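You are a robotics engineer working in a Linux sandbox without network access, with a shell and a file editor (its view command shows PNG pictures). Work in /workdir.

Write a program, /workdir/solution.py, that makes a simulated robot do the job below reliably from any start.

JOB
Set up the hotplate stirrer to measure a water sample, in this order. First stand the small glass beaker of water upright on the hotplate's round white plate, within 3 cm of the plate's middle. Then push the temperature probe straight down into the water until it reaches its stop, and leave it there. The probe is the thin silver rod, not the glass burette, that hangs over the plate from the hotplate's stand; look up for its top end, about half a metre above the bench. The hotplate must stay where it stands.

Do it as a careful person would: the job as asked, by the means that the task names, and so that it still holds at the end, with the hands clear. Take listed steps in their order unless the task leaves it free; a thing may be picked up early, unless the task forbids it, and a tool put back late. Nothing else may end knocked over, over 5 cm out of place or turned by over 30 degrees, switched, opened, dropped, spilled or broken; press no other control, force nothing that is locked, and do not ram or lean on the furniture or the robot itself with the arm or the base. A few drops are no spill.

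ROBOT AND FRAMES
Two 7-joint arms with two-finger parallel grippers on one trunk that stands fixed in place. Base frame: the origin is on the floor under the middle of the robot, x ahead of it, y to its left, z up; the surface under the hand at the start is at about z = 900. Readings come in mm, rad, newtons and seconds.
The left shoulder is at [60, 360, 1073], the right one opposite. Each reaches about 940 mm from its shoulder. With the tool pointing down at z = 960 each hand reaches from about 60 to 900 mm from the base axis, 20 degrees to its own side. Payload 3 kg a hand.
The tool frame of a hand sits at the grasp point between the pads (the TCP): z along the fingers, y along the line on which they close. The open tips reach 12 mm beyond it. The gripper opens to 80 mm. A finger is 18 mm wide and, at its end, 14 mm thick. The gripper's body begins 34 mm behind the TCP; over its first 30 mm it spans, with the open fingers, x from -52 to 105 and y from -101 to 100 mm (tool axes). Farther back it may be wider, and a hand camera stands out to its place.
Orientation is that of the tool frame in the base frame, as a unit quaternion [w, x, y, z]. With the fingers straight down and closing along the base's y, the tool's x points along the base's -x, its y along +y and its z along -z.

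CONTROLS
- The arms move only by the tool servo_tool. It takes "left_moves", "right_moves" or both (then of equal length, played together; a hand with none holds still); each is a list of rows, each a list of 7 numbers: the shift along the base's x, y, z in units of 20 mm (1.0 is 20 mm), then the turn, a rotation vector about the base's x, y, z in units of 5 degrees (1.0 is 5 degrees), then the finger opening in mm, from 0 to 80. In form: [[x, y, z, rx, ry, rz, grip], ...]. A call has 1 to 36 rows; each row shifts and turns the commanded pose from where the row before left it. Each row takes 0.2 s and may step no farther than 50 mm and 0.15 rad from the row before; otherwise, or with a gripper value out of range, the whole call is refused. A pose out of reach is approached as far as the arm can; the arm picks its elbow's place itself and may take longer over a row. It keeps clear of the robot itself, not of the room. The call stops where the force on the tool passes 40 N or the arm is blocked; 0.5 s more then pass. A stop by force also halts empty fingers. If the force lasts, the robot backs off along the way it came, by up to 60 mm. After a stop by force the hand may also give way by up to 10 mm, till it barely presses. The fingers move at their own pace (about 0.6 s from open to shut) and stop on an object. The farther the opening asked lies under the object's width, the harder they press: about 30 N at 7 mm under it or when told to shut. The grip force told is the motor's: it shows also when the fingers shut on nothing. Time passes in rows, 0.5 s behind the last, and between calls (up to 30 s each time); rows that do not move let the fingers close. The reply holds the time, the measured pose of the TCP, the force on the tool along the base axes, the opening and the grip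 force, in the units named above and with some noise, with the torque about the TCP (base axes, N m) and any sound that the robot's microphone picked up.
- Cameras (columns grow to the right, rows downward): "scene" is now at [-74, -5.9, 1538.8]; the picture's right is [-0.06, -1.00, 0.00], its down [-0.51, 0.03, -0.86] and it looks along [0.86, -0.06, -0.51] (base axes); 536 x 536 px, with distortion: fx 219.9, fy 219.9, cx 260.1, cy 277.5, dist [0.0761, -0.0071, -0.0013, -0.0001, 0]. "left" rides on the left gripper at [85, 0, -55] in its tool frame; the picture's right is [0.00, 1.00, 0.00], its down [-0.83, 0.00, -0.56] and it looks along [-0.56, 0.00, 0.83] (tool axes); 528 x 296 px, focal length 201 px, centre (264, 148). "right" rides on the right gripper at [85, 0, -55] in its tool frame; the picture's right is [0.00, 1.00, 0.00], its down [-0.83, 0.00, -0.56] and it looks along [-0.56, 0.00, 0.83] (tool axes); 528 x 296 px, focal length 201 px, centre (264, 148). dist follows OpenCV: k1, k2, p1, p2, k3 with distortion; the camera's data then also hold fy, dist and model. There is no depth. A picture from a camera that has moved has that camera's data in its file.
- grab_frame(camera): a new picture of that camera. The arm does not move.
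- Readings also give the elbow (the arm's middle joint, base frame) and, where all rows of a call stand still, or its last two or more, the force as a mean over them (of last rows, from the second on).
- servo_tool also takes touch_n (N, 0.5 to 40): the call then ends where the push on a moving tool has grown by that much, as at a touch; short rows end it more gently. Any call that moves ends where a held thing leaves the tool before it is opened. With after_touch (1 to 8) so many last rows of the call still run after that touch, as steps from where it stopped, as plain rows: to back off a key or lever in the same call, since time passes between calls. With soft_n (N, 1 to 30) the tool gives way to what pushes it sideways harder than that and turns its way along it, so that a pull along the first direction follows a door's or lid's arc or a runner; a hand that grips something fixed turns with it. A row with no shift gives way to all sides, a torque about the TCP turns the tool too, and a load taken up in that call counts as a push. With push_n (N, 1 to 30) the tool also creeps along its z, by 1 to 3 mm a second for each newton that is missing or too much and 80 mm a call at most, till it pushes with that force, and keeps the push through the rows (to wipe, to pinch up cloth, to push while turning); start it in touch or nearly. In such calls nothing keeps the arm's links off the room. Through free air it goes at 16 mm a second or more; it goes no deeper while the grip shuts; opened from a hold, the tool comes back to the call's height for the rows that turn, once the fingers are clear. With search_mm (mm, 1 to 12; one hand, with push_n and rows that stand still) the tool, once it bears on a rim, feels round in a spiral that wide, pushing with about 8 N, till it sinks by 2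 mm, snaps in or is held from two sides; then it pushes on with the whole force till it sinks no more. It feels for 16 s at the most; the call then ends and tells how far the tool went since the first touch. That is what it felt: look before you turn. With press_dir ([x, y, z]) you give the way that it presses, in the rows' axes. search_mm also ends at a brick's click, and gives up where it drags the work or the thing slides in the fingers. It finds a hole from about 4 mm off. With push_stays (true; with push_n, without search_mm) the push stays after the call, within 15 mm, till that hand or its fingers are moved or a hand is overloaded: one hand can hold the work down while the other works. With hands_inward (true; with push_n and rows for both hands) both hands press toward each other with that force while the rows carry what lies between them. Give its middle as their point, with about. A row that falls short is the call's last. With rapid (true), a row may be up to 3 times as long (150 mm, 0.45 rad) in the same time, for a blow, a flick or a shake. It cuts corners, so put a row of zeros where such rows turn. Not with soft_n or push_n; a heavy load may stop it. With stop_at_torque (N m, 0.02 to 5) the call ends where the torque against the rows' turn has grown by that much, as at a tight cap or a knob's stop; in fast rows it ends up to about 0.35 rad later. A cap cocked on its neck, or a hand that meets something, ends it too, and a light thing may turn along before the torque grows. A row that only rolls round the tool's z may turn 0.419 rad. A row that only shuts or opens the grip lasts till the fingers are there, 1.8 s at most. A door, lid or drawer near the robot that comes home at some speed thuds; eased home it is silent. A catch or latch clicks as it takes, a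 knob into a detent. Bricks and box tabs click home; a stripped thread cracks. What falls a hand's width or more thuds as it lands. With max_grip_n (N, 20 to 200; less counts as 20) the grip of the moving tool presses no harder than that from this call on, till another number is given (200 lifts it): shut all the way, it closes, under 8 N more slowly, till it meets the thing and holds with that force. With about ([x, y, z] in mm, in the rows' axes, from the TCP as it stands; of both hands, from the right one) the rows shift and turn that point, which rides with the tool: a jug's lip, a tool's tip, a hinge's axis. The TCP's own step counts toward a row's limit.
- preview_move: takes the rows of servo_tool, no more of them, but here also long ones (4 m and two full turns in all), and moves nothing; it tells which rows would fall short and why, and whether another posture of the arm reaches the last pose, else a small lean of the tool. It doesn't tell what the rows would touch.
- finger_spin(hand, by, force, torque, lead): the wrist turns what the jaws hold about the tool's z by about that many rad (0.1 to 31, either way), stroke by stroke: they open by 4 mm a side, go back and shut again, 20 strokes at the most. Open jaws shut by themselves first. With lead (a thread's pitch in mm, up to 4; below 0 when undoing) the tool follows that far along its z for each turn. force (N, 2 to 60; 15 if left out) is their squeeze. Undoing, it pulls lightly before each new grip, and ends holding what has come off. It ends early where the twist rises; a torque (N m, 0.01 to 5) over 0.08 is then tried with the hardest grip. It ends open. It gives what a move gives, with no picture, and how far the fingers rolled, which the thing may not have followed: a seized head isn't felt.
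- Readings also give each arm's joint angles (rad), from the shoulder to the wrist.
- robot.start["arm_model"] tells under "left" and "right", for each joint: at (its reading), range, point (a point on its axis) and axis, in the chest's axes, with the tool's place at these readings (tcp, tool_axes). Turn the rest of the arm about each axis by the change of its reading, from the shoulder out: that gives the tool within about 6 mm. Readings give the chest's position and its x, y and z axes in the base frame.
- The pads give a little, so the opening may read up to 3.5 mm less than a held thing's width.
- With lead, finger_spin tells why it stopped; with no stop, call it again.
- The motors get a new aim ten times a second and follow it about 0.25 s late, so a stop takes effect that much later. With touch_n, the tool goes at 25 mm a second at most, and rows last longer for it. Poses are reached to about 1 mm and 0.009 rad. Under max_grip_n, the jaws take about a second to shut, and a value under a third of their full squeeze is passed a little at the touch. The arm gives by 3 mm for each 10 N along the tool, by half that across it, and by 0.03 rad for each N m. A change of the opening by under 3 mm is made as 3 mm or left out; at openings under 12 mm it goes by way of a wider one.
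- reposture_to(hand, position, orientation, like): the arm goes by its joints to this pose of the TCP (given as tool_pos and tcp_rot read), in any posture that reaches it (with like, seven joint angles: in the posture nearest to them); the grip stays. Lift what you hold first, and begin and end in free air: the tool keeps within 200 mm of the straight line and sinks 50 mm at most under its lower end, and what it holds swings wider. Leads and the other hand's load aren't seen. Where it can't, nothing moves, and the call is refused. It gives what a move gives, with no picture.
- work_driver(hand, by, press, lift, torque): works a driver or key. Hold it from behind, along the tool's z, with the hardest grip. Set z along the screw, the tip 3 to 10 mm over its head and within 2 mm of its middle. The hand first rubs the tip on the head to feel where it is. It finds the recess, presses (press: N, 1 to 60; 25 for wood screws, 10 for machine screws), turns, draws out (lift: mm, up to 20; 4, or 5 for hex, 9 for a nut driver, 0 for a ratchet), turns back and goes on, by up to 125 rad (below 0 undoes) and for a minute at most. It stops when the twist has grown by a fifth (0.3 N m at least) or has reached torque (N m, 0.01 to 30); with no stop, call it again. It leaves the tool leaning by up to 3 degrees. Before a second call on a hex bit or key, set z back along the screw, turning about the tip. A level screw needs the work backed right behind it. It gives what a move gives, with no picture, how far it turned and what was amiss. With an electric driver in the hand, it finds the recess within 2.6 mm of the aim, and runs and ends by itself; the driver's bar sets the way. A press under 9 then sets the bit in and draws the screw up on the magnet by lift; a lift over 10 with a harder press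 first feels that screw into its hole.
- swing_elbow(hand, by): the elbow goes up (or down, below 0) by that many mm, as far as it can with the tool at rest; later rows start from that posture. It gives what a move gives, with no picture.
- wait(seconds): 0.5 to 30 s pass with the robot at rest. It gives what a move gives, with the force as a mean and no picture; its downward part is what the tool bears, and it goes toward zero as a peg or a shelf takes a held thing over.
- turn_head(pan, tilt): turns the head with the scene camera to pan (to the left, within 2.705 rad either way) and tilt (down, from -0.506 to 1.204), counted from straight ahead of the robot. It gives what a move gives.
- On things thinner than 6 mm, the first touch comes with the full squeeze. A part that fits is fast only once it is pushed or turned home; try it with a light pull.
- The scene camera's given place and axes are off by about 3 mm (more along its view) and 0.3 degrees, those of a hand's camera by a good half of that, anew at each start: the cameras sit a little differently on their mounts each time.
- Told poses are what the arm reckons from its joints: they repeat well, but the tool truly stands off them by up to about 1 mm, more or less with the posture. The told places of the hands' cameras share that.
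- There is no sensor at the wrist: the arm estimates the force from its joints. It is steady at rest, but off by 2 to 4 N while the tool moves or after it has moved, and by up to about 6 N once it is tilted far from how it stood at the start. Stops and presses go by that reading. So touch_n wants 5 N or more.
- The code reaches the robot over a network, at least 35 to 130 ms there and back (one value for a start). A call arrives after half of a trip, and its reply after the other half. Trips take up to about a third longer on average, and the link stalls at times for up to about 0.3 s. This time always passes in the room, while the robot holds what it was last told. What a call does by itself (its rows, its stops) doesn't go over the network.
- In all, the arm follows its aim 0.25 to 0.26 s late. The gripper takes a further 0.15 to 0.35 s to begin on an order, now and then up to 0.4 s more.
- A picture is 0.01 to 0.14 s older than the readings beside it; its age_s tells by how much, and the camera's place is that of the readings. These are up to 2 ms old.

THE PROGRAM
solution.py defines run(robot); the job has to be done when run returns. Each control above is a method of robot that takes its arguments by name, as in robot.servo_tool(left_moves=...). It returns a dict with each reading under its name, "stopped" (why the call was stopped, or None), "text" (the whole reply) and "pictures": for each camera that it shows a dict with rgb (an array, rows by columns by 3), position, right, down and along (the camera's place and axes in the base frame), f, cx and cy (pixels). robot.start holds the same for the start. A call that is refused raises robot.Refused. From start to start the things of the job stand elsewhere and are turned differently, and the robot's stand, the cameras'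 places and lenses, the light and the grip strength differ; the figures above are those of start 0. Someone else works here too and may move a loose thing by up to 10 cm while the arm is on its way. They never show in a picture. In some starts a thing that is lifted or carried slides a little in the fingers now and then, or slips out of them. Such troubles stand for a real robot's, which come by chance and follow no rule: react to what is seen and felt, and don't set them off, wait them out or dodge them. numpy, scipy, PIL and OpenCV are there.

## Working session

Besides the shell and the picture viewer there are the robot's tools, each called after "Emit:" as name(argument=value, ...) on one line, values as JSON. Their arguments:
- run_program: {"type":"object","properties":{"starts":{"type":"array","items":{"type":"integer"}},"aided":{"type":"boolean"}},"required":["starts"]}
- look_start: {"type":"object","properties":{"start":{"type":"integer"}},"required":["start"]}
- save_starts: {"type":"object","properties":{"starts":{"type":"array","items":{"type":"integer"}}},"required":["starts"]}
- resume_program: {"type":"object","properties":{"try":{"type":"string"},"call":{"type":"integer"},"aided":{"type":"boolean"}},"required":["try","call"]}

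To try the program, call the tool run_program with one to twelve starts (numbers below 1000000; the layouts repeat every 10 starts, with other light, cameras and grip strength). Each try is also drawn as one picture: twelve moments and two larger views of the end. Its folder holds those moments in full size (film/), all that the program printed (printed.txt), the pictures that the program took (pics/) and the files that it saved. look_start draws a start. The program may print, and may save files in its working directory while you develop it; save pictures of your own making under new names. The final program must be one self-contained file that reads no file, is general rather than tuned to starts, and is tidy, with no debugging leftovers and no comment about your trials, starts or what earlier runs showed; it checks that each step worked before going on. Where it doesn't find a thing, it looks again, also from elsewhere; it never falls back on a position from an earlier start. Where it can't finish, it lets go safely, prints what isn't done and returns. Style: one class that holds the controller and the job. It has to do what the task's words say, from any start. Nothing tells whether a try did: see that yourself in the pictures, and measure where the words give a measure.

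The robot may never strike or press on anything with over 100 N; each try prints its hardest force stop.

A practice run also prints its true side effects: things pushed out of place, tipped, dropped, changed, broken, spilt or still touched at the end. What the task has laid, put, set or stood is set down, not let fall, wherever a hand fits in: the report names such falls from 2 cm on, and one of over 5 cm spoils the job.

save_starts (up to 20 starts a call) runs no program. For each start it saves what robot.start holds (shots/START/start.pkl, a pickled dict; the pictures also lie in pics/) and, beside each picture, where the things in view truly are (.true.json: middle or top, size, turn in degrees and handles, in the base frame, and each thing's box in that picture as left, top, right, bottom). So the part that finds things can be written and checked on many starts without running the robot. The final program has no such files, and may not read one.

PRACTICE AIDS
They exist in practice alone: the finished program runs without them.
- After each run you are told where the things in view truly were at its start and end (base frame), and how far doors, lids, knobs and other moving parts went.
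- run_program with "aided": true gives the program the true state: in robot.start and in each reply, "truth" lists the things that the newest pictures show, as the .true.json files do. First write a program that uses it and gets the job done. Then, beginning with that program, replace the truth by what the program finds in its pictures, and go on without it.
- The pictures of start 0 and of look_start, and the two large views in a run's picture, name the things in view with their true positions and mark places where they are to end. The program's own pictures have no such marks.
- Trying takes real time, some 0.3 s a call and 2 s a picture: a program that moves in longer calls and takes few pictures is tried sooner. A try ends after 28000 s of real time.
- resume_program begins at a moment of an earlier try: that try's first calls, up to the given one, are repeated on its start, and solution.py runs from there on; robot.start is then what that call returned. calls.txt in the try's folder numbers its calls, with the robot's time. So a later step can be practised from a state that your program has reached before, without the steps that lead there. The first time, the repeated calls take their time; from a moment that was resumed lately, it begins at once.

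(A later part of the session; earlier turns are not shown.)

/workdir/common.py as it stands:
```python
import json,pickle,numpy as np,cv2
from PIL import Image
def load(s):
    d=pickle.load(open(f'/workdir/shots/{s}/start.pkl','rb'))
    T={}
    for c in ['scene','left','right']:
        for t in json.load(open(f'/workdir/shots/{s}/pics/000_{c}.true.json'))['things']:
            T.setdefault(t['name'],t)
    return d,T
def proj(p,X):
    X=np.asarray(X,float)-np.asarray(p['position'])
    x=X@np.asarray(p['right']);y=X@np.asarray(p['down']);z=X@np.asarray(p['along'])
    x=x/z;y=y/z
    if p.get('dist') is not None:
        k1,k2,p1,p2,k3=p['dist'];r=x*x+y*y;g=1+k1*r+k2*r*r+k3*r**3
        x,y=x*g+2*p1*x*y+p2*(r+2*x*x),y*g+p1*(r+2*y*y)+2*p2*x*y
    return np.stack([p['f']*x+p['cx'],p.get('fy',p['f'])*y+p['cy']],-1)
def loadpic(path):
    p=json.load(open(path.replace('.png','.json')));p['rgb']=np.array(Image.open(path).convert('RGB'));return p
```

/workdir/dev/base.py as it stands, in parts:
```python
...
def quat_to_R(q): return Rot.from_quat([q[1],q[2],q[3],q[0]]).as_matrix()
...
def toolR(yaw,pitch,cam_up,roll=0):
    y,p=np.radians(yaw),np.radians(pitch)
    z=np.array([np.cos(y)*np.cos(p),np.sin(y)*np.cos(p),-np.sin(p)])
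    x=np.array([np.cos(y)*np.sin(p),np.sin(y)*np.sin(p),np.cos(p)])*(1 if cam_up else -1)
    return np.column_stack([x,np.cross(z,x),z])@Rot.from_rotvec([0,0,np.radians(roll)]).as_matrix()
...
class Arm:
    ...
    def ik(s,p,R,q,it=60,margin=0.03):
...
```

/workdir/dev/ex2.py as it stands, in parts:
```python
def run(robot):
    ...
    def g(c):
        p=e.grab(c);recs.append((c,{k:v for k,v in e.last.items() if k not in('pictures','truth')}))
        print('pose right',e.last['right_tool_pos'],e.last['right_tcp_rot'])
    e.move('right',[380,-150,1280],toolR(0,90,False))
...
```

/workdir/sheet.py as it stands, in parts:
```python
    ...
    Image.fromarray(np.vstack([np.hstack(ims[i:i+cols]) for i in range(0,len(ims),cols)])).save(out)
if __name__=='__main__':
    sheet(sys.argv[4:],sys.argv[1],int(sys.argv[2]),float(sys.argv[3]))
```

View /workdir/pics/a.png

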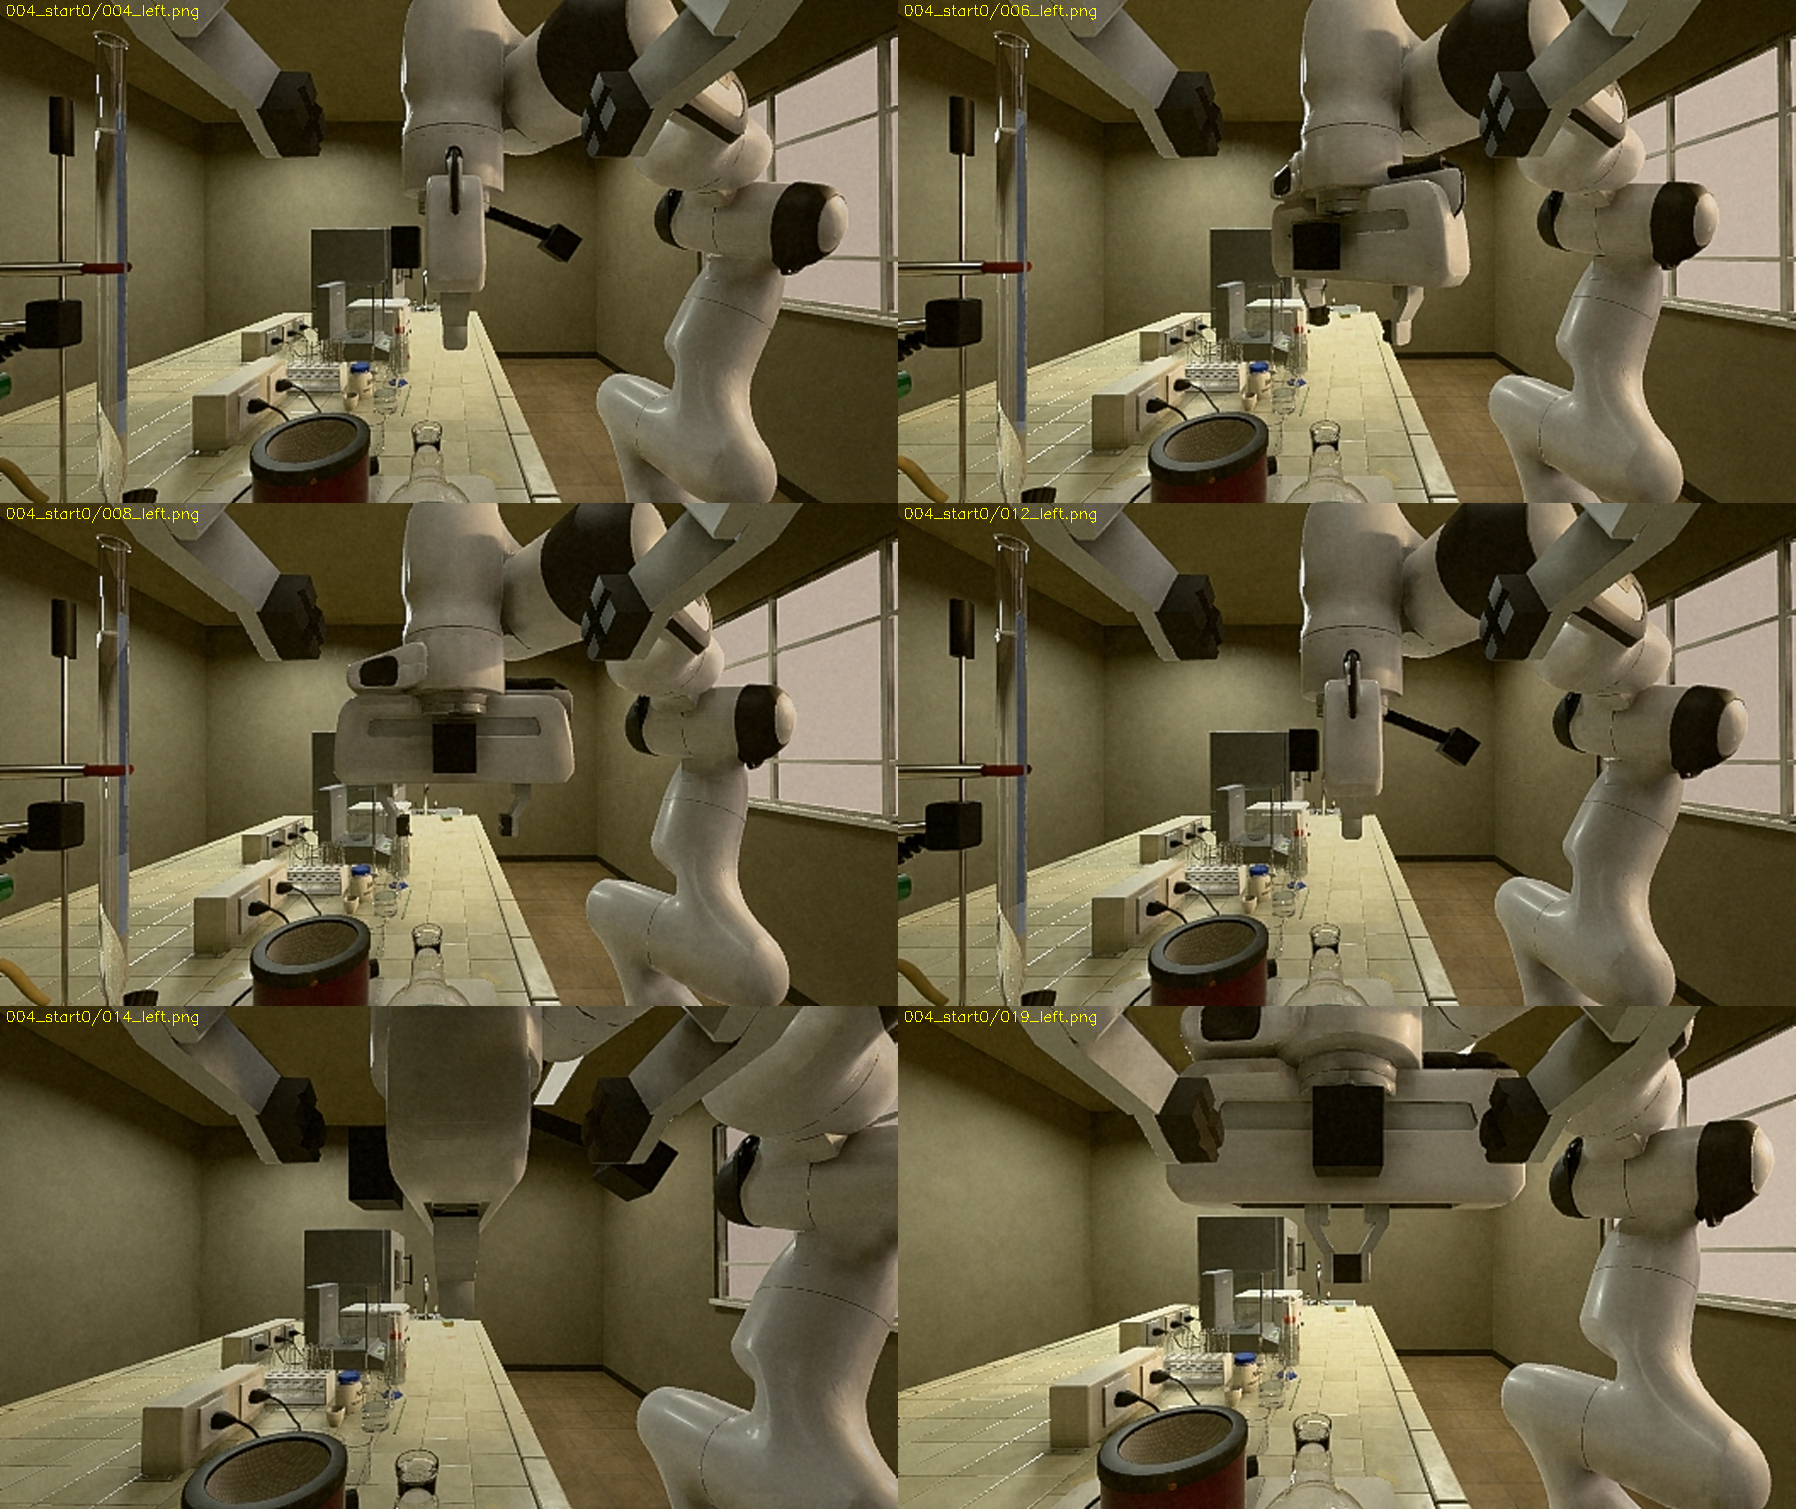

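View /workdir/pics/b.png

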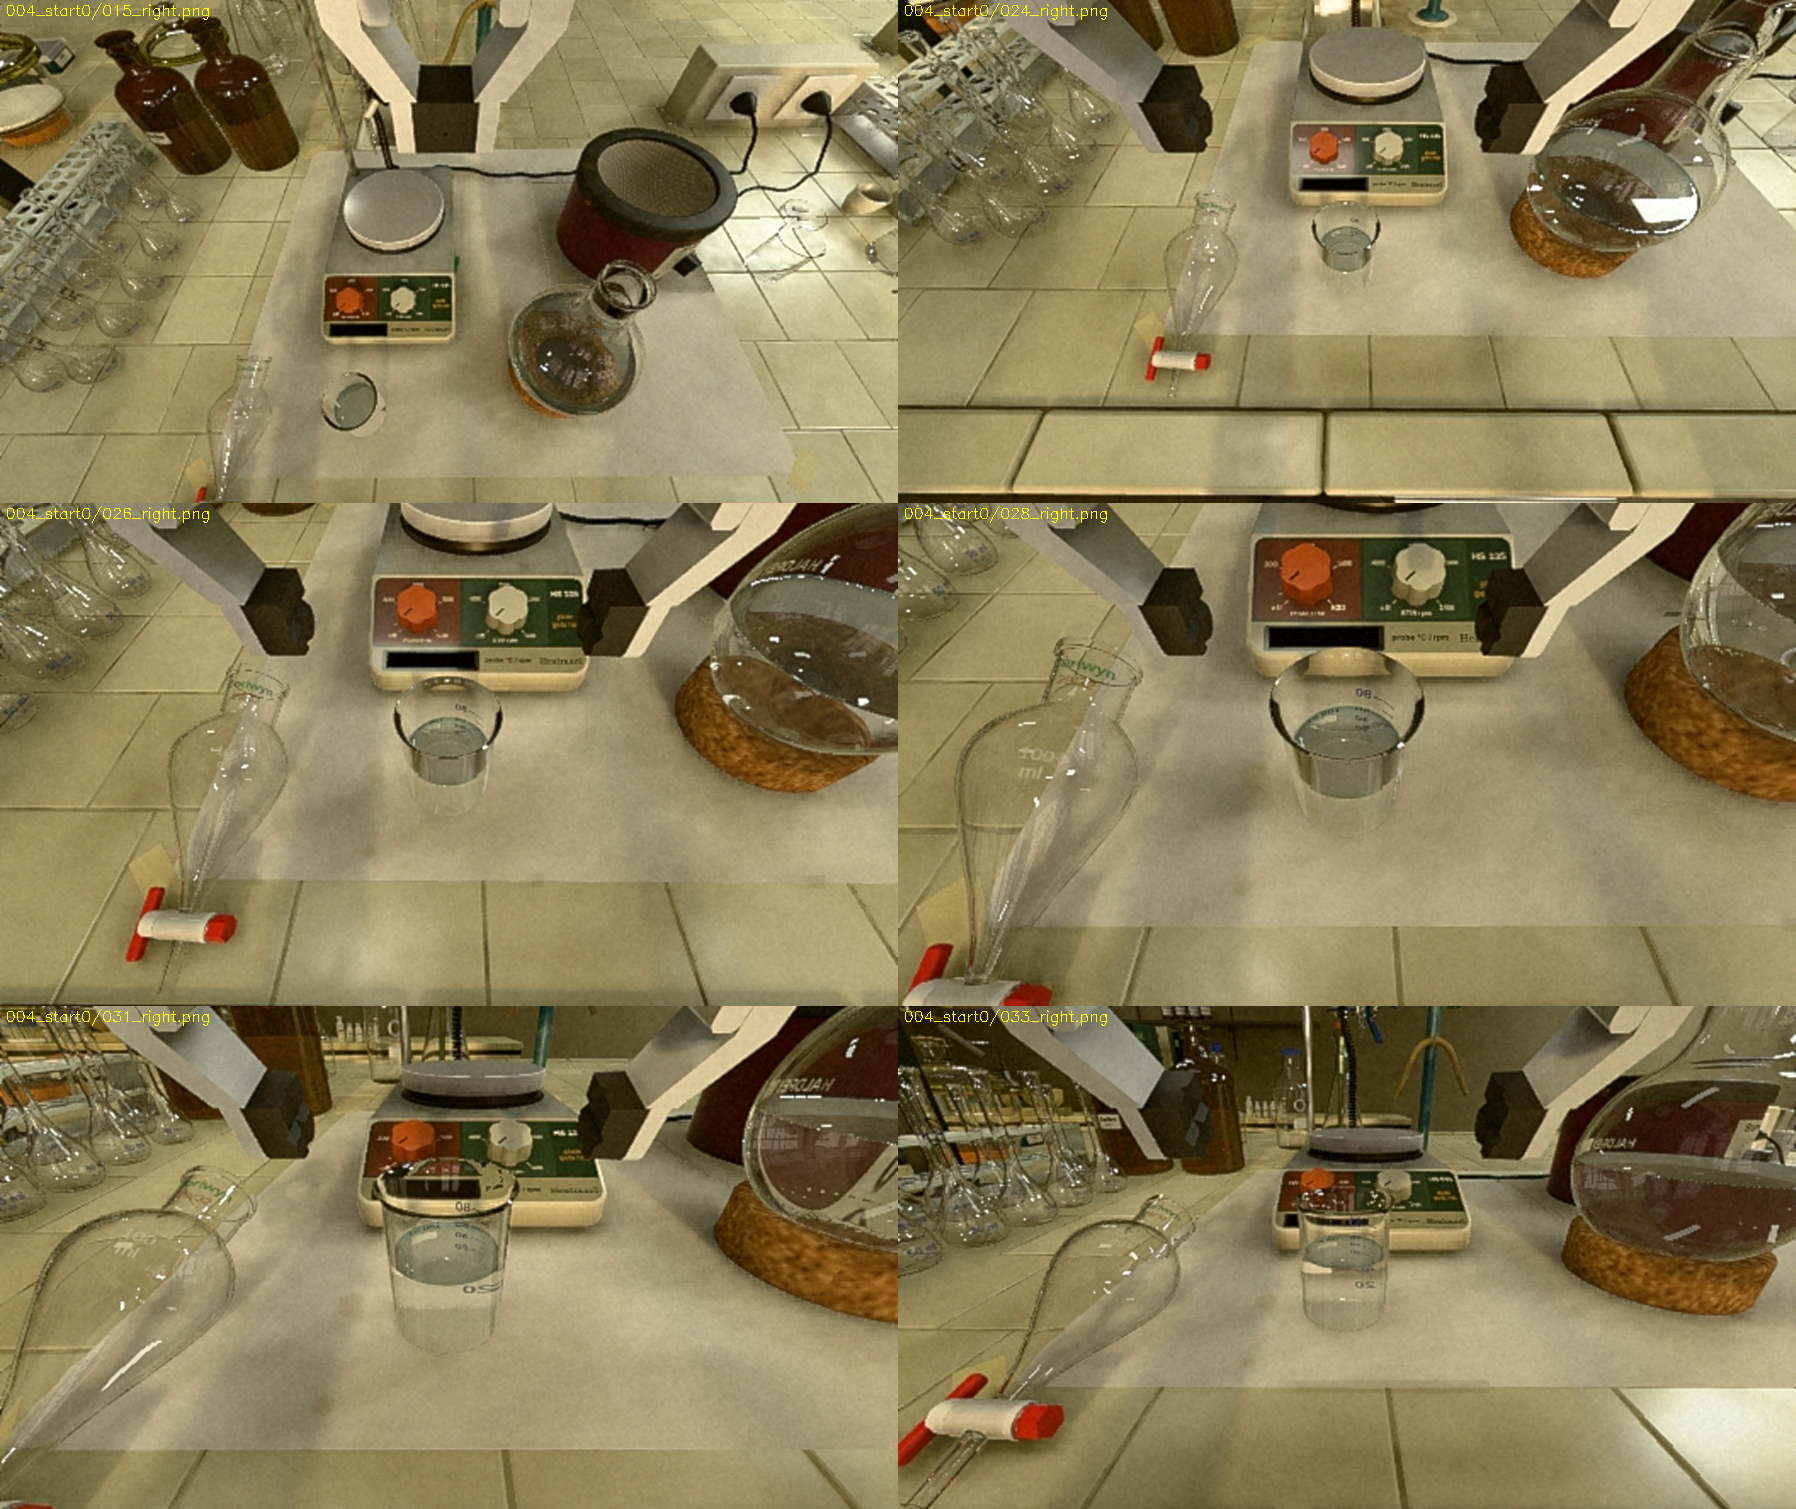

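```bash
cd /workdir; cat > rect.py <<'E'
from common import *
import sys; sys.path.insert(0,'dev')
from base import *
def rect(p,o,a,b,ra,rb,s=4,grid=20):
    A,B=np.meshgrid(np.arange(ra[0],ra[1],1/s),np.arange(rb[0],rb[1],1/s))
    uv=proj(p,o+A[...,None]*a+B[...,None]*b).astype(np.float32)-0.5
    im=cv2.remap(p['rgb'],uv[...,0],uv[...,1],cv2.INTER_CUBIC)
    im=(255*(im/255.)**0.7).astype(np.uint8)
    for g in range(-2000,2000,grid):
        if ra[0]<=g<ra[1]: x=int((g-ra[0])*s);im[::4,x]=(0,255,255);cv2.putText(im,str(g),(x+2,12),0,0.4,(255,255,0),1)
        if rb[0]<=g<rb[1]: y=int((g-rb[0])*s);im[y,::4]=(0,255,255);cv2.putText(im,str(g),(2,y-2),0,0.4,(255,255,0),1)
    return im
if __name__=='__main__':
    recs=pickle.load(open('runs/004_start0/recs.pkl','rb'))
    out=[]
    for k,n,ax in [(3,'012',0),(4,'014',0),(6,'019',1),(2,'008',1)]:
        r=recs[k][1];o=np.array(r['right_tool_pos']);R=quat_to_R(r['right_tcp_rot'])
        out.append(rect(loadpic(f'runs/004_start0/pics/{n}_left.png'),o,R[:,ax],R[:,2],(-110,120),(-160,30),3.6))
    Image.fromarray(np.vstack([np.hstack(out[:2]),np.hstack(out[2:])])).save('pics/a.png')
E
python3 rect.py
```

```text
(no output)
```

View /workdir/pics/a.png

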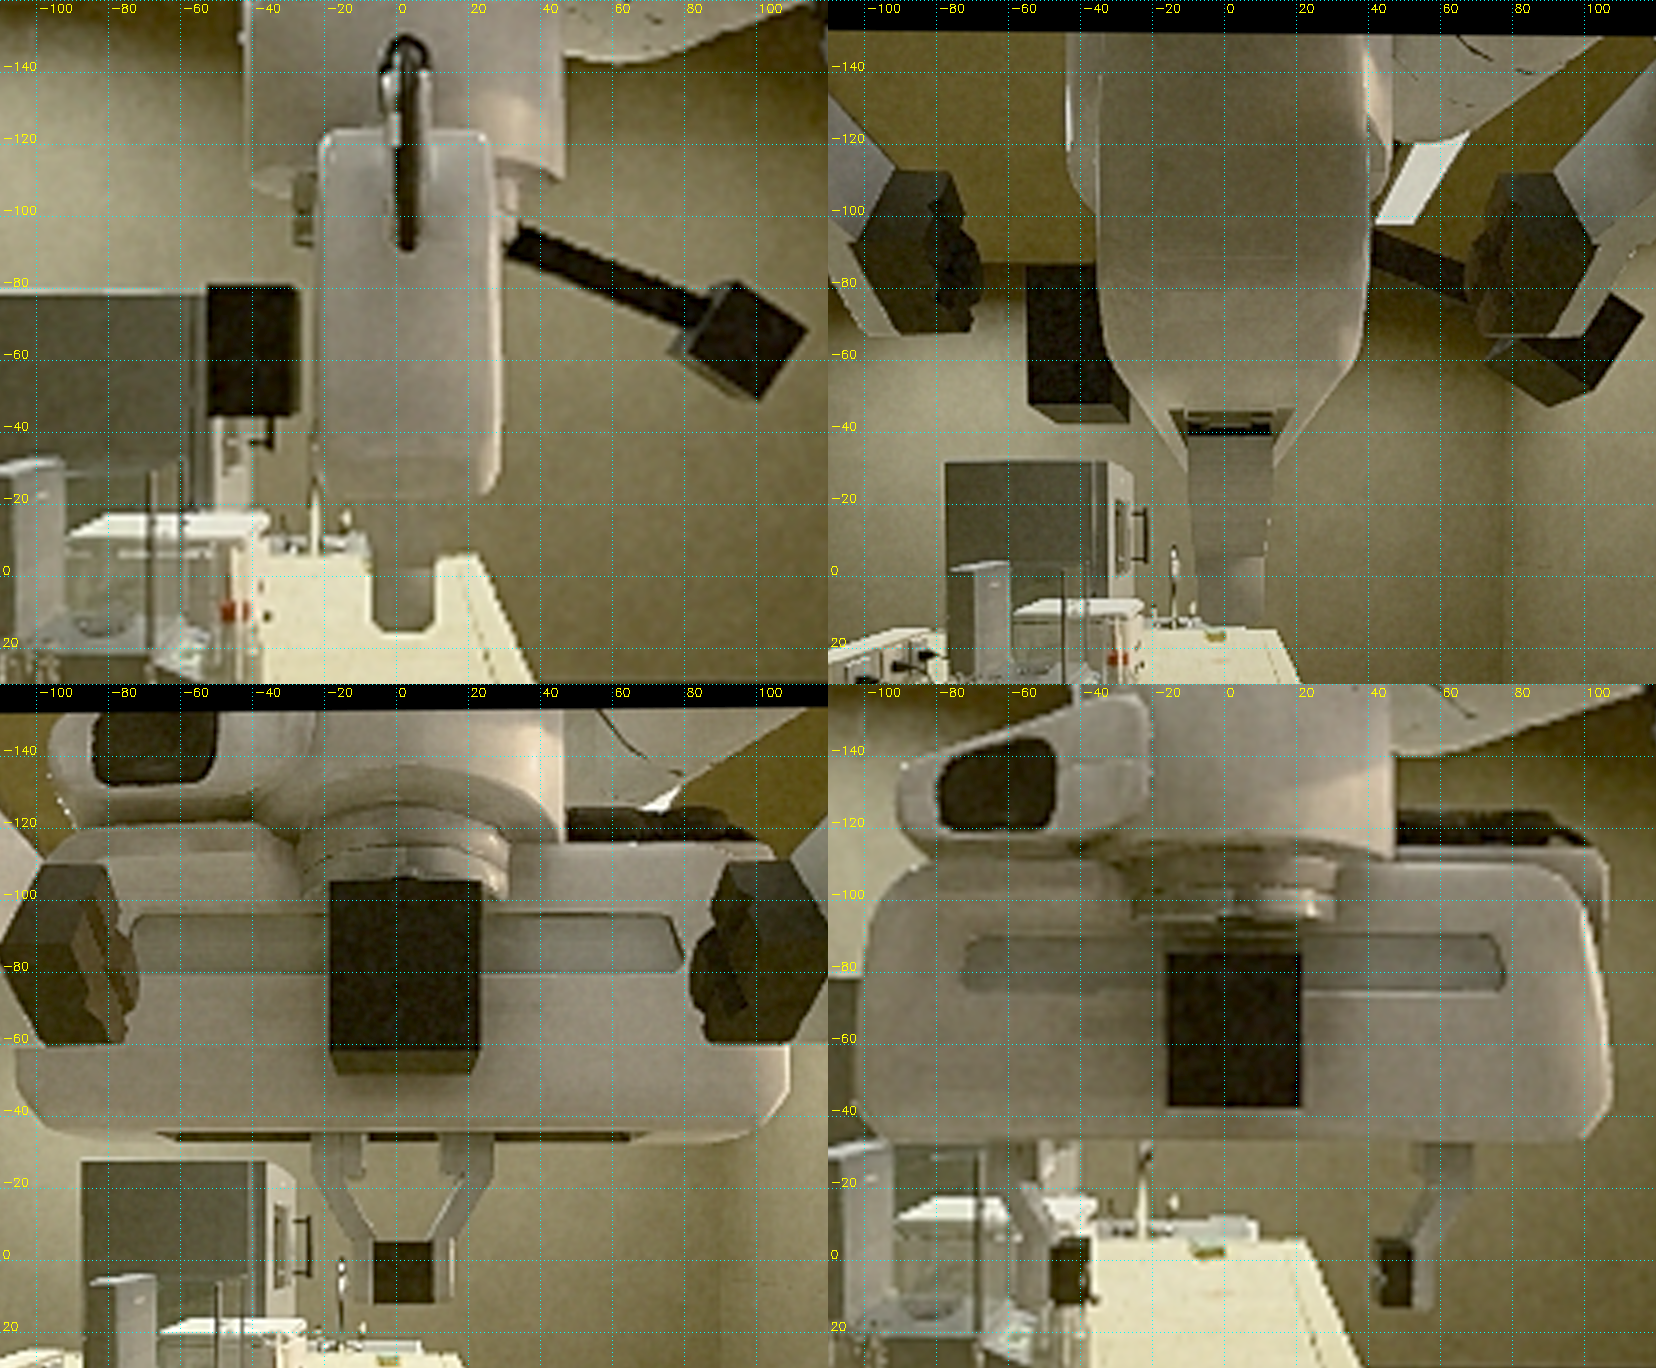

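```bash
cd /workdir; python3 - <<'E'
from rect import *
R='runs/003_start0/pics/'
P=np.array([613,-79,0.])
out=[]
def v(n,yaw,o,ra,rb,s):
    a=np.array([np.sin(np.radians(yaw)),-np.cos(np.radians(yaw)),0])
    return rect(loadpic(R+n+'.png'),P+o,a,np.array([0,0,-1.]),ra,rb,s,10)
o=np.array([16.5,11,0])
out=[v('033_left',-55.6,o,(-60,50),(-1420,-1260),5),v('020_right',90,o,(-60,50),(-1420,-1260),5),v('031_left',-55.6,o,(-60,50),(-1460,-1300),5)]
out2=[v('038_left',-20,o,(-60,50),(-1170,-1010),5),v('036_left',-45,o,(-60,50),(-1220,-1060),5),v('023_right',85,o,(-60,50),(-1220,-1060),5)]
Image.fromarray(np.vstack([np.hstack(out),np.hstack(out2)])).save('pics/a.png')
E
```

```text
(no output)
```

View /workdir/pics/a.png

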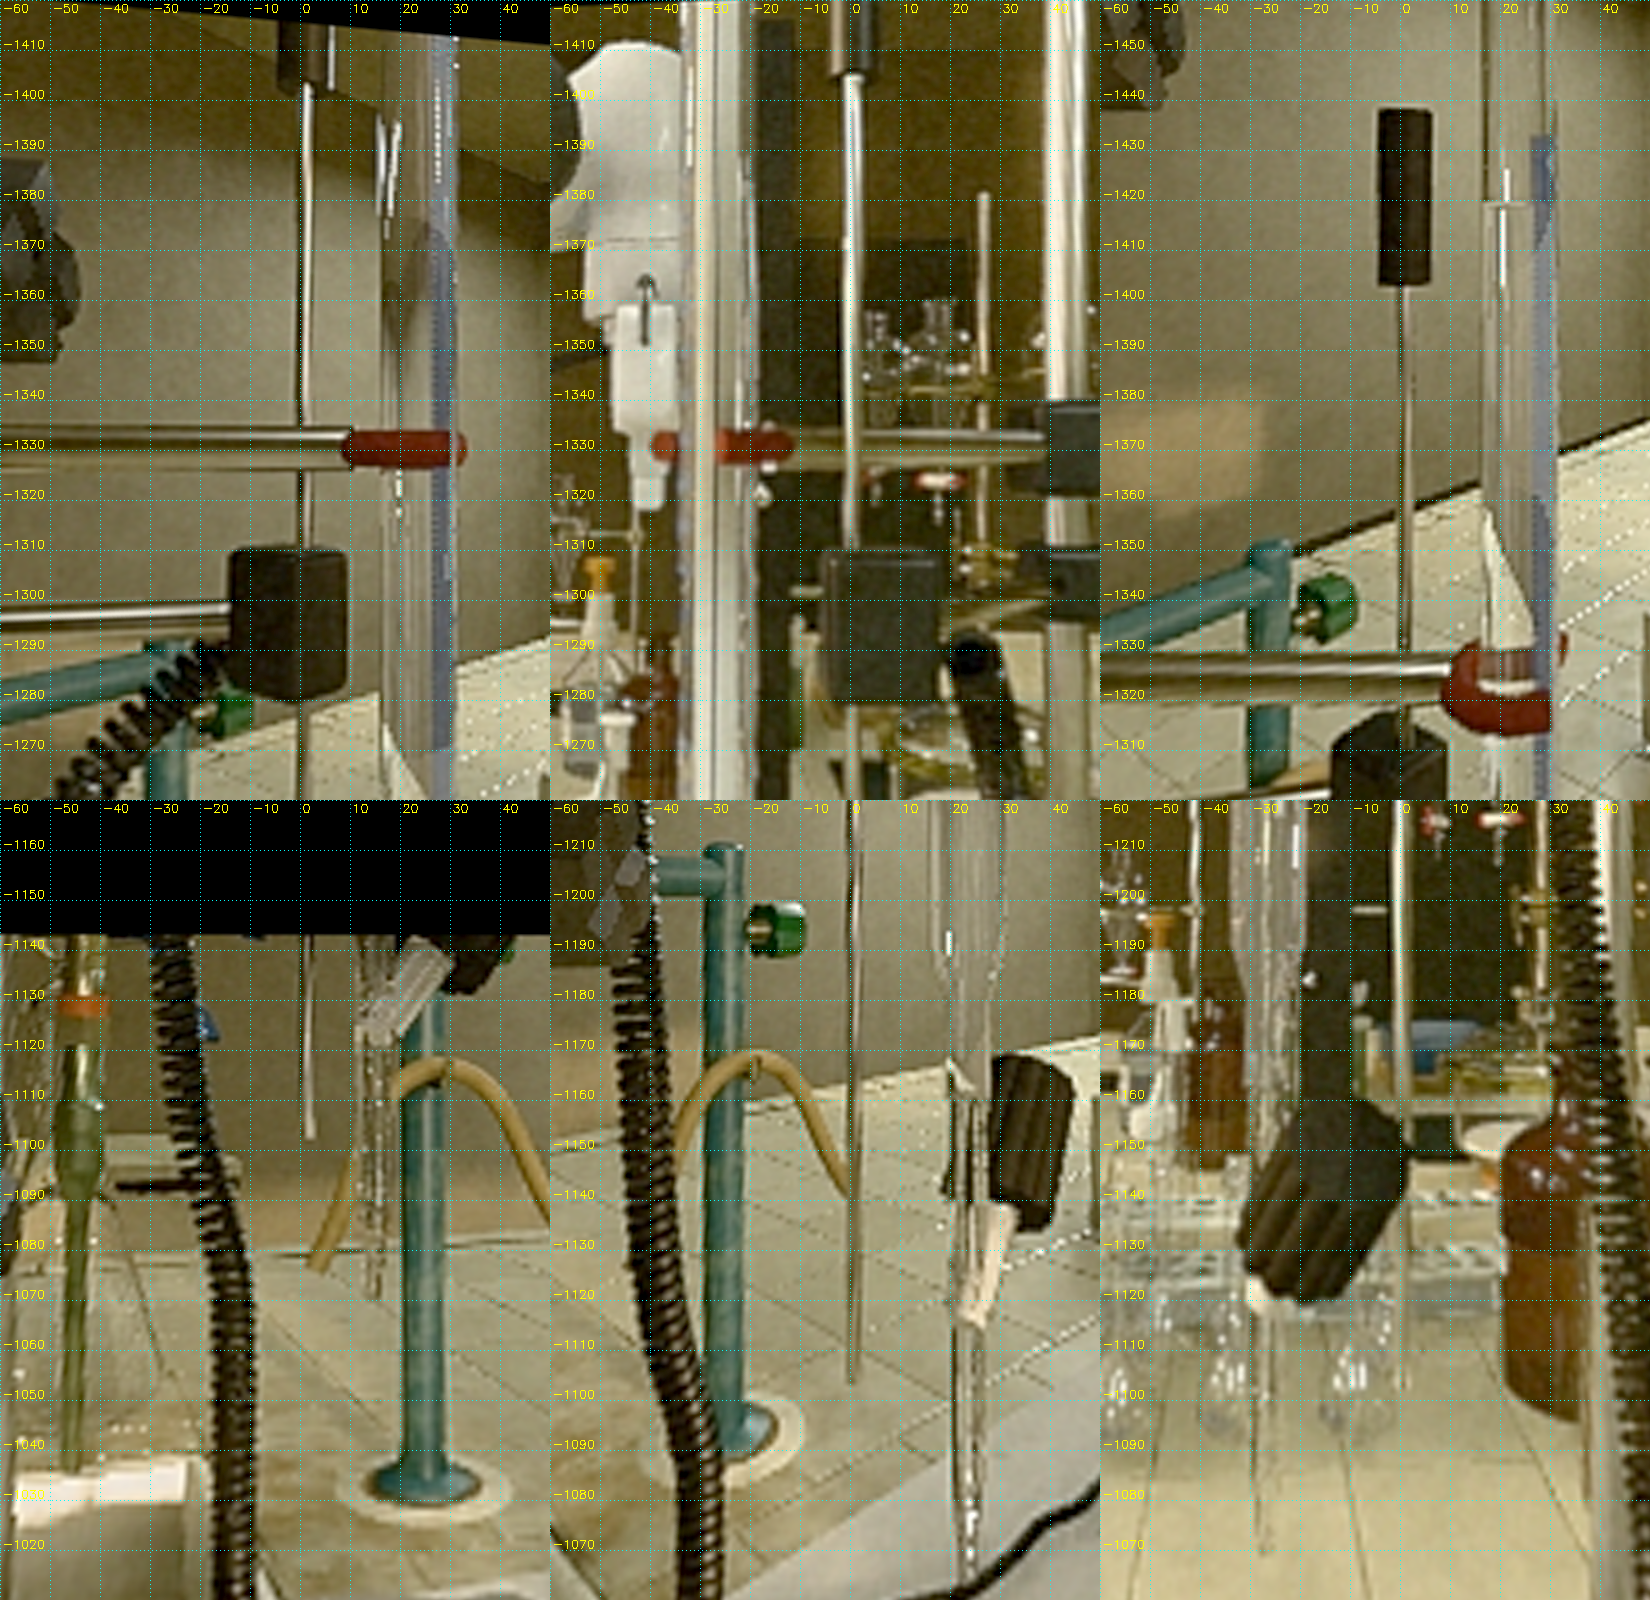

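```bash
cd /workdir; cat > search.py <<'E'
import sys; sys.path.insert(0,'dev')
from base import *
from common import load
def rodpts(a,b,r,step=3):
    a,b=np.array(a,float),np.array(b,float);n=max(2,int(np.linalg.norm(b-a)/step))
    return np.c_[np.linspace(a,b,n),np.full(n,r)]
S={'bur':np.vstack([rodpts((-10.3,5.2,1076),(-10.3,5.2,1180),3.5),rodpts((-10.3,5.2,1180),(-10.3,5.2,1478),7.5)]),
 'valve':rodpts((-4,-10,1141),(0,-22,1155),11),
 'red':np.array([[-10.3+9*np.cos(a),5.2+9*np.sin(a),1330,3.7] for a in np.arange(0,6.3,.3)]),
 'arm':rodpts((0,12,1330),(85,70,1330),4,1.5),
 'stand':rodpts((85,70,960),(85,70,1460),6),
 'boss':np.array([[86,70,1330,20],[86,70,1295,16.]]),
 'block':np.array([[22,9,1297,15.]]),
 'cable':np.vstack([rodpts((40,15,1290),(75,15,1240),7),rodpts((75,15,1240),(85,5,960),7)])}
def box(p,lo,hi):
    d=np.maximum(np.array(lo)-p,p-np.array(hi));return np.linalg.norm(np.maximum(d,0),axis=1)+np.minimum(d.max(1),0)
def hand_sdf(p,w):
    a=p.copy();a[:,1]=np.abs(a[:,1])-w/2
    D={}
    D['tip']=box(a,(-9,0,-6),(9,14,12))
    D['fing']=np.min([box(a,(-10,0,-12),(10,19,-6)),box(a,(-10.5,0,-18),(10.5,24,-12)),box(a,(-11,0,-34),(11,26,-18))],0)
    D['body']=box(p,(-20,-102,-125),(20,102,-34))
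    D['blk']=box(p,(-52,-17,-80),(-20,17,-43))
    D['cam']=np.minimum(box(p,(76,-14,-82),(112,14,-48)),box(p,(20,-6,-98),(85,6,-66)))
    D['l7']=np.hypot(np.hypot(p[:,0],p[:,1]).clip(50)-50,np.maximum(p[:,2]+105,0))
    return D
def clearance(pos,R,w,S=S):
    out=[]
    for n,s in S.items():
        D=hand_sdf((s[:,:3]-pos)@R,w)
        for k,d in D.items(): out.append(((d-s[:,3]).min(),n,k))
    return sorted(out)
if __name__=='__main__':
    d,T=load(0);arms={h:Arm(d,h) for h in('left','right')}
    res=[]
    for yaw in list(range(-90,0,10))+list(range(30,111,10)):
      for pitch in range(0,50,5):
        best=None
        for up in (False,):
         R=toolR(yaw,pitch,up)
         for side in(-1,1):
          for lat in (5,7,9):
           for over in (0,2,4):
            w=80
            c=np.array([9*(1 if not up else -1),side*(w/2+lat),12.]);f=np.array([np.cos(np.radians(yaw)),np.sin(np.radians(yaw)),0])
            pos=np.array([16.5,11,1331])+over*f-R@c
            cl=clearance(pos,R,w)
            g=[x for x in cl if x[1] not in('arm','red')][0];a=[x for x in cl if x[1] in('arm','red')][0]
            sc=min(g[0],a[0]+5)
            if best is None or sc>best[0]: best=(sc,side,lat,over,g,a,pos,R)
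        if best[0]>2:
            ok=''
            for P in[(613,-79),(613,21),(663,71),(713,21),(713,-179),(813,21),(813,-79),(813,71)]:
                h='left' if yaw<0 else 'right';A=arms[h];q=A.at
                q,o1=A.ik(best[6]+[*P,0],best[7],q,150);q,o2=A.ik(best[6]+[*P,108+10],best[7],q,150)
                ok+=' '+'01'[o1]+'01'[o2]
            print(yaw,pitch,'%.1f'%best[0],best[1:4],'%.1f %s %s'%best[4],'| %.1f %s %s'%best[5],ok)
E
time python3 search.py
```

```text
-90 25 3.4 (1, 9, 4) 3.4 boss body | 1.0 arm tip  11 11 11 11 10 00 00 00
-90 30 6.6 (1, 9, 4) 7.0 boss body | 1.6 arm tip  11 11 11 10 10 00 00 00
-90 35 6.8 (1, 7, 2) 6.8 bur blk | 1.8 arm tip  11 11 11 10 00 00 00 00
-90 40 2.7 (1, 9, 0) 2.7 bur blk | 0.3 arm tip  11 11 11 10 00 00 00 00
-80 5 2.7 (1, 7, 0) 3.7 boss body | -2.3 arm tip  11 11 11 11 11 10 10 11
-80 10 3.9 (1, 9, 4) 5.7 boss body | -1.1 arm tip  11 11 11 11 11 10 10 10
-80 15 4.8 (1, 9, 4) 5.9 boss body | -0.2 arm tip  11 11 11 11 10 10 10 10
-80 20 5.7 (1, 9, 4) 6.6 boss body | 0.7 arm tip  11 11 11 11 10 10 00 10
-80 25 6.5 (1, 9, 4) 8.0 boss body | 1.5 arm tip  11 11 11 11 10 10 00 10
-80 30 7.2 (1, 9, 4) 7.4 bur blk | 2.2 arm tip  11 11 11 11 10 10 00 10
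-80 35 4.6 (1, 9, 0) 4.6 bur blk | 0.7 arm tip  11 11 11 11 10 00 00 10
-70 5 3.0 (1, 5, 2) 11.1 boss body | -2.0 arm tip  11 11 11 11 11 11 10 11
-70 10 4.2 (1, 7, 4) 12.4 boss body | -0.8 arm fing  11 11 11 11 11 11 10 11
-70 15 5.4 (1, 5, 4) 10.8 boss body | 0.4 arm tip  11 11 11 11 11 10 10 11
-70 20 6.5 (1, 5, 4) 11.3 boss body | 1.5 arm tip  11 11 11 11 10 10 10 10
-70 25 7.5 (1, 5, 4) 8.9 bur blk | 2.5 arm tip  11 11 11 11 10 10 10 10
-70 30 6.2 (1, 7, 0) 6.2 bur blk | 1.2 arm tip  11 11 11 11 10 10 00 10
-60 5 3.2 (1, 5, 4) 13.6 bur tip | -1.8 arm tip  11 11 11 11 11 11 10 11
-60 10 4.4 (1, 5, 4) 13.6 bur tip | -0.6 arm tip  11 11 11 11 11 11 10 11
-60 15 5.5 (1, 5, 4) 13.6 bur tip | 0.5 arm tip  11 11 11 11 11 11 10 11
-60 20 6.7 (1, 5, 4) 11.1 bur blk | 1.7 arm tip  11 11 11 11 10 11 10 11
-60 25 6.8 (1, 7, 2) 6.8 bur blk | 1.8 arm tip  11 11 11 11 10 10 10 11
-60 30 3.1 (1, 9, 0) 3.1 bur blk | 1.6 arm tip  11 11 11 11 10 10 10 10
-50 5 3.2 (1, 9, 4) 7.8 bur fing | -1.8 arm tip  11 11 11 11 11 11 10 11
-50 10 4.4 (1, 9, 4) 7.8 bur fing | -0.6 arm tip  11 11 11 11 11 11 10 11
-50 15 5.5 (1, 9, 4) 7.8 bur fing | 0.5 arm tip  11 11 11 11 11 11 10 11
-50 20 6.6 (1, 9, 4) 7.8 bur fing | 1.6 arm tip  11 11 11 11 10 11 10 11
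-50 25 6.0 (1, 9, 0) 6.3 bur blk | 1.0 arm tip  11 11 11 11 10 11 10 11
-40 5 3.1 (1, 7, 4) 7.2 bur fing | -1.9 arm tip  11 11 11 11 11 11 10 11
-40 10 4.3 (1, 9, 4) 5.2 bur fing | -0.7 arm tip  11 11 11 11 11 11 10 11
-40 15 5.2 (1, 7, 4) 7.2 bur fing | 0.2 arm tip  11 11 11 11 11 11 10 11
-40 20 5.6 (1, 7, 2) 7.0 bur body | 0.6 arm tip  11 11 11 11 10 11 10 11
-40 25 5.2 (1, 9, 0) 5.2 bur body | 0.8 arm tip  11 11 11 11 10 11 10 11
-30 5 2.9 (1, 7, 2) 3.9 bur fing | -2.1 arm tip  11 11 11 11 11 11 10 11
-30 10 3.9 (1, 7, 4) 3.9 bur fing | -0.9 arm tip  11 11 11 11 10 11 10 11
-30 15 4.8 (1, 5, 4) 5.1 bur body | -0.2 arm tip  11 11 11 11 10 11 10 11
-30 20 4.3 (1, 5, 0) 5.5 bur body | -0.7 arm tip  11 11 11 11 10 11 10 11
-20 5 2.1 (1, 5, 0) 2.1 bur fing | -2.5 arm tip  11 11 11 11 10 11 10 11
-20 10 2.1 (1, 5, 0) 2.1 bur fing | -2.0 arm tip  11 11 11 11 10 11 10 11
-20 15 2.1 (1, 5, 0) 2.1 bur fing | -1.5 arm tip  11 11 11 11 10 11 10 11
-20 20 2.1 (1, 5, 0) 2.1 bur fing | -1.0 arm tip  11 11 11 11 10 11 10 11
50 0 4.2 (-1, 5, 0) 4.3 bur fing | -0.8 red fing  11 11 11 11 11 11 11 10
50 5 4.3 (-1, 5, 0) 4.3 bur fing | -0.3 red fing  11 11 11 11 11 11 11 10
50 10 4.3 (-1, 5, 0) 4.3 bur fing | 0.9 red fing  11 11 11 11 11 11 11 10
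50 15 4.3 (-1, 5, 0) 4.3 bur fing | 1.4 arm tip  11 11 11 11 11 11 11 10
50 20 4.2 (-1, 5, 0) 4.2 bur body | 1.4 arm tip  11 11 11 11 11 10 11 10
60 0 6.7 (-1, 5, 0) 7.8 bur fing | 1.7 arm tip  11 11 11 11 11 11 11 10
60 5 6.7 (-1, 5, 0) 7.8 bur fing | 1.7 arm tip  11 11 11 11 11 11 11 10
60 10 6.7 (-1, 5, 0) 7.8 bur fing | 1.7 arm tip  11 11 11 11 11 11 11 10
60 15 6.7 (-1, 5, 0) 7.8 bur fing | 1.7 arm tip  11 11 11 11 11 10 11 10
60 20 6.7 (-1, 5, 0) 7.1 bur blk | 1.7 arm tip  11 11 11 11 11 10 11 10
60 25 3.6 (-1, 7, 0) 3.6 bur body | 0.0 arm tip  11 11 11 11 11 10 10 10
70 0 7.2 (-1, 5, 0) 10.7 bur tip | 2.2 arm tip  11 11 11 11 11 11 11 10
70 5 7.2 (-1, 5, 0) 10.7 bur tip | 2.2 arm tip  11 11 11 11 11 11 11 10
70 10 7.2 (-1, 5, 0) 10.7 bur tip | 2.2 arm tip  11 11 11 11 11 10 11 10
70 15 7.2 (-1, 5, 0) 10.7 bur fing | 2.2 arm tip  11 11 11 11 11 10 11 10
70 20 7.2 (-1, 5, 0) 9.4 bur blk | 2.2 arm tip  11 11 11 11 11 10 10 10
70 25 4.2 (-1, 7, 0) 4.2 bur blk | 0.6 arm tip  11 11 11 11 11 10 10 10
80 0 7.7 (-1, 5, 0) 12.9 bur tip | 2.7 arm tip  11 11 11 11 11 10 11 10
80 5 7.7 (1, 9, 0) 8.3 bur fing | 2.7 arm tip  11 11 11 10 11 00 00 00
80 10 7.7 (-1, 5, 0) 12.9 bur tip | 2.7 arm tip  11 11 11 11 11 10 10 10
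80 15 7.7 (-1, 5, 0) 12.9 bur tip | 2.7 arm tip  11 11 11 11 11 10 10 10
80 20 7.7 (-1, 5, 0) 12.9 bur tip | 2.7 arm tip  11 11 11 11 11 10 10 00
80 25 6.5 (-1, 5, 0) 6.5 bur blk | 2.6 arm tip  11 11 11 11 11 00 10 00
80 30 2.6 (1, 9, 0) 2.6 bur fing | 2.5 arm tip  11 11 10 00 10 00 00 00
90 0 8.4 (-1, 5, 0) 14.3 bur tip | 3.4 arm tip  11 11 11 11 11 10 10 00
90 5 8.4 (-1, 5, 0) 14.3 bur tip | 3.4 arm tip  11 11 11 11 11 10 10 00
90 10 8.4 (-1, 5, 0) 14.3 bur tip | 3.4 arm tip  11 11 11 11 11 00 10 00
90 15 8.4 (-1, 5, 0) 14.3 bur tip | 3.4 arm tip  11 11 11 11 11 00 10 00
90 20 8.3 (-1, 5, 0) 14.3 bur tip | 3.3 arm tip  11 11 11 11 11 00 10 00
90 25 8.2 (-1, 5, 0) 10.9 bur blk | 3.2 arm tip  11 11 11 10 11 00 00 00
90 30 5.4 (1, 9, 0) 5.4 bur fing | 3.0 arm tip  11 10 00 00 00 00 00 00
90 35 4.7 (1, 9, 0) 4.7 bur fing | 2.9 arm tip  10 10 00 00 00 00 00 00
90 40 3.2 (1, 9, 0) 3.2 bur fing | 2.6 arm tip  10 10 00 00 00 00 00 00
100 0 9.2 (-1, 5, 0) 14.9 bur tip | 4.2 arm tip  11 11 11 11 11 00 00 00
100 5 9.2 (-1, 5, 0) 14.9 bur tip | 4.2 arm tip  11 11 11 11 11 00 00 00
100 10 9.2 (-1, 5, 0) 14.9 bur tip | 4.2 arm tip  11 11 11 11 11 00 00 00
100 15 9.1 (-1, 5, 0) 14.9 bur tip | 4.1 arm tip  11 11 11 10 11 00 00 00
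100 20 9.0 (1, 9, 0) 11.9 bur fing | 4.0 arm tip  10 10 00 00 00 00 00 00
100 25 8.8 (-1, 5, 0) 14.9 bur tip | 3.8 arm tip  11 11 10 10 10 00 00 00
100 30 8.6 (-1, 5, 0) 8.6 bur blk | 3.6 arm tip  11 11 10 10 10 00 00 00
100 35 7.0 (1, 9, 0) 7.0 bur fing | 3.3 arm tip  10 10 00 00 00 00 00 00
100 40 5.8 (1, 9, 0) 5.8 bur fing | 3.0 arm tip  10 10 00 00 00 00 00 00
100 45 3.5 (1, 9, 0) 3.5 bur body | 2.7 arm tip  10 00 00 00 00 00 00 00
110 0 10.0 (-1, 5, 0) 15.0 bur tip | 5.0 arm tip  11 11 11 10 10 00 00 00
110 5 10.0 (-1, 5, 0) 14.8 bur tip | 5.0 arm tip  11 11 11 10 10 00 00 00
110 10 9.9 (-1, 5, 0) 14.7 bur tip | 4.9 arm tip  11 11 10 10 10 00 00 00
110 15 9.9 (1, 9, 0) 11.1 boss tip | 4.9 arm tip  10 10 00 00 00 00 00 00
110 20 9.7 (1, 9, 0) 10.3 boss tip | 4.7 arm tip  10 10 00 00 00 00 00 00
110 25 9.5 (-1, 5, 0) 14.7 bur tip | 4.5 arm tip  11 11 10 00 10 00 00 00
110 30 9.3 (-1, 5, 0) 13.4 bur blk | 4.3 arm tip  11 11 10 00 10 00 00 00
110 35 7.2 (-1, 9, 0) 7.2 bur blk | 3.1 arm tip  11 10 10 00 10 00 00 00
110 40 5.2 (1, 9, 0) 5.2 boss tip | 3.5 arm tip  00 00 00 00 00 00 00 00
110 45 3.7 (1, 9, 0) 3.7 boss tip | 3.1 arm tip  00 00 00 00 00 00 00 00
real	0m20.164s
user	0m20.038s
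sys	0m0.067s
```

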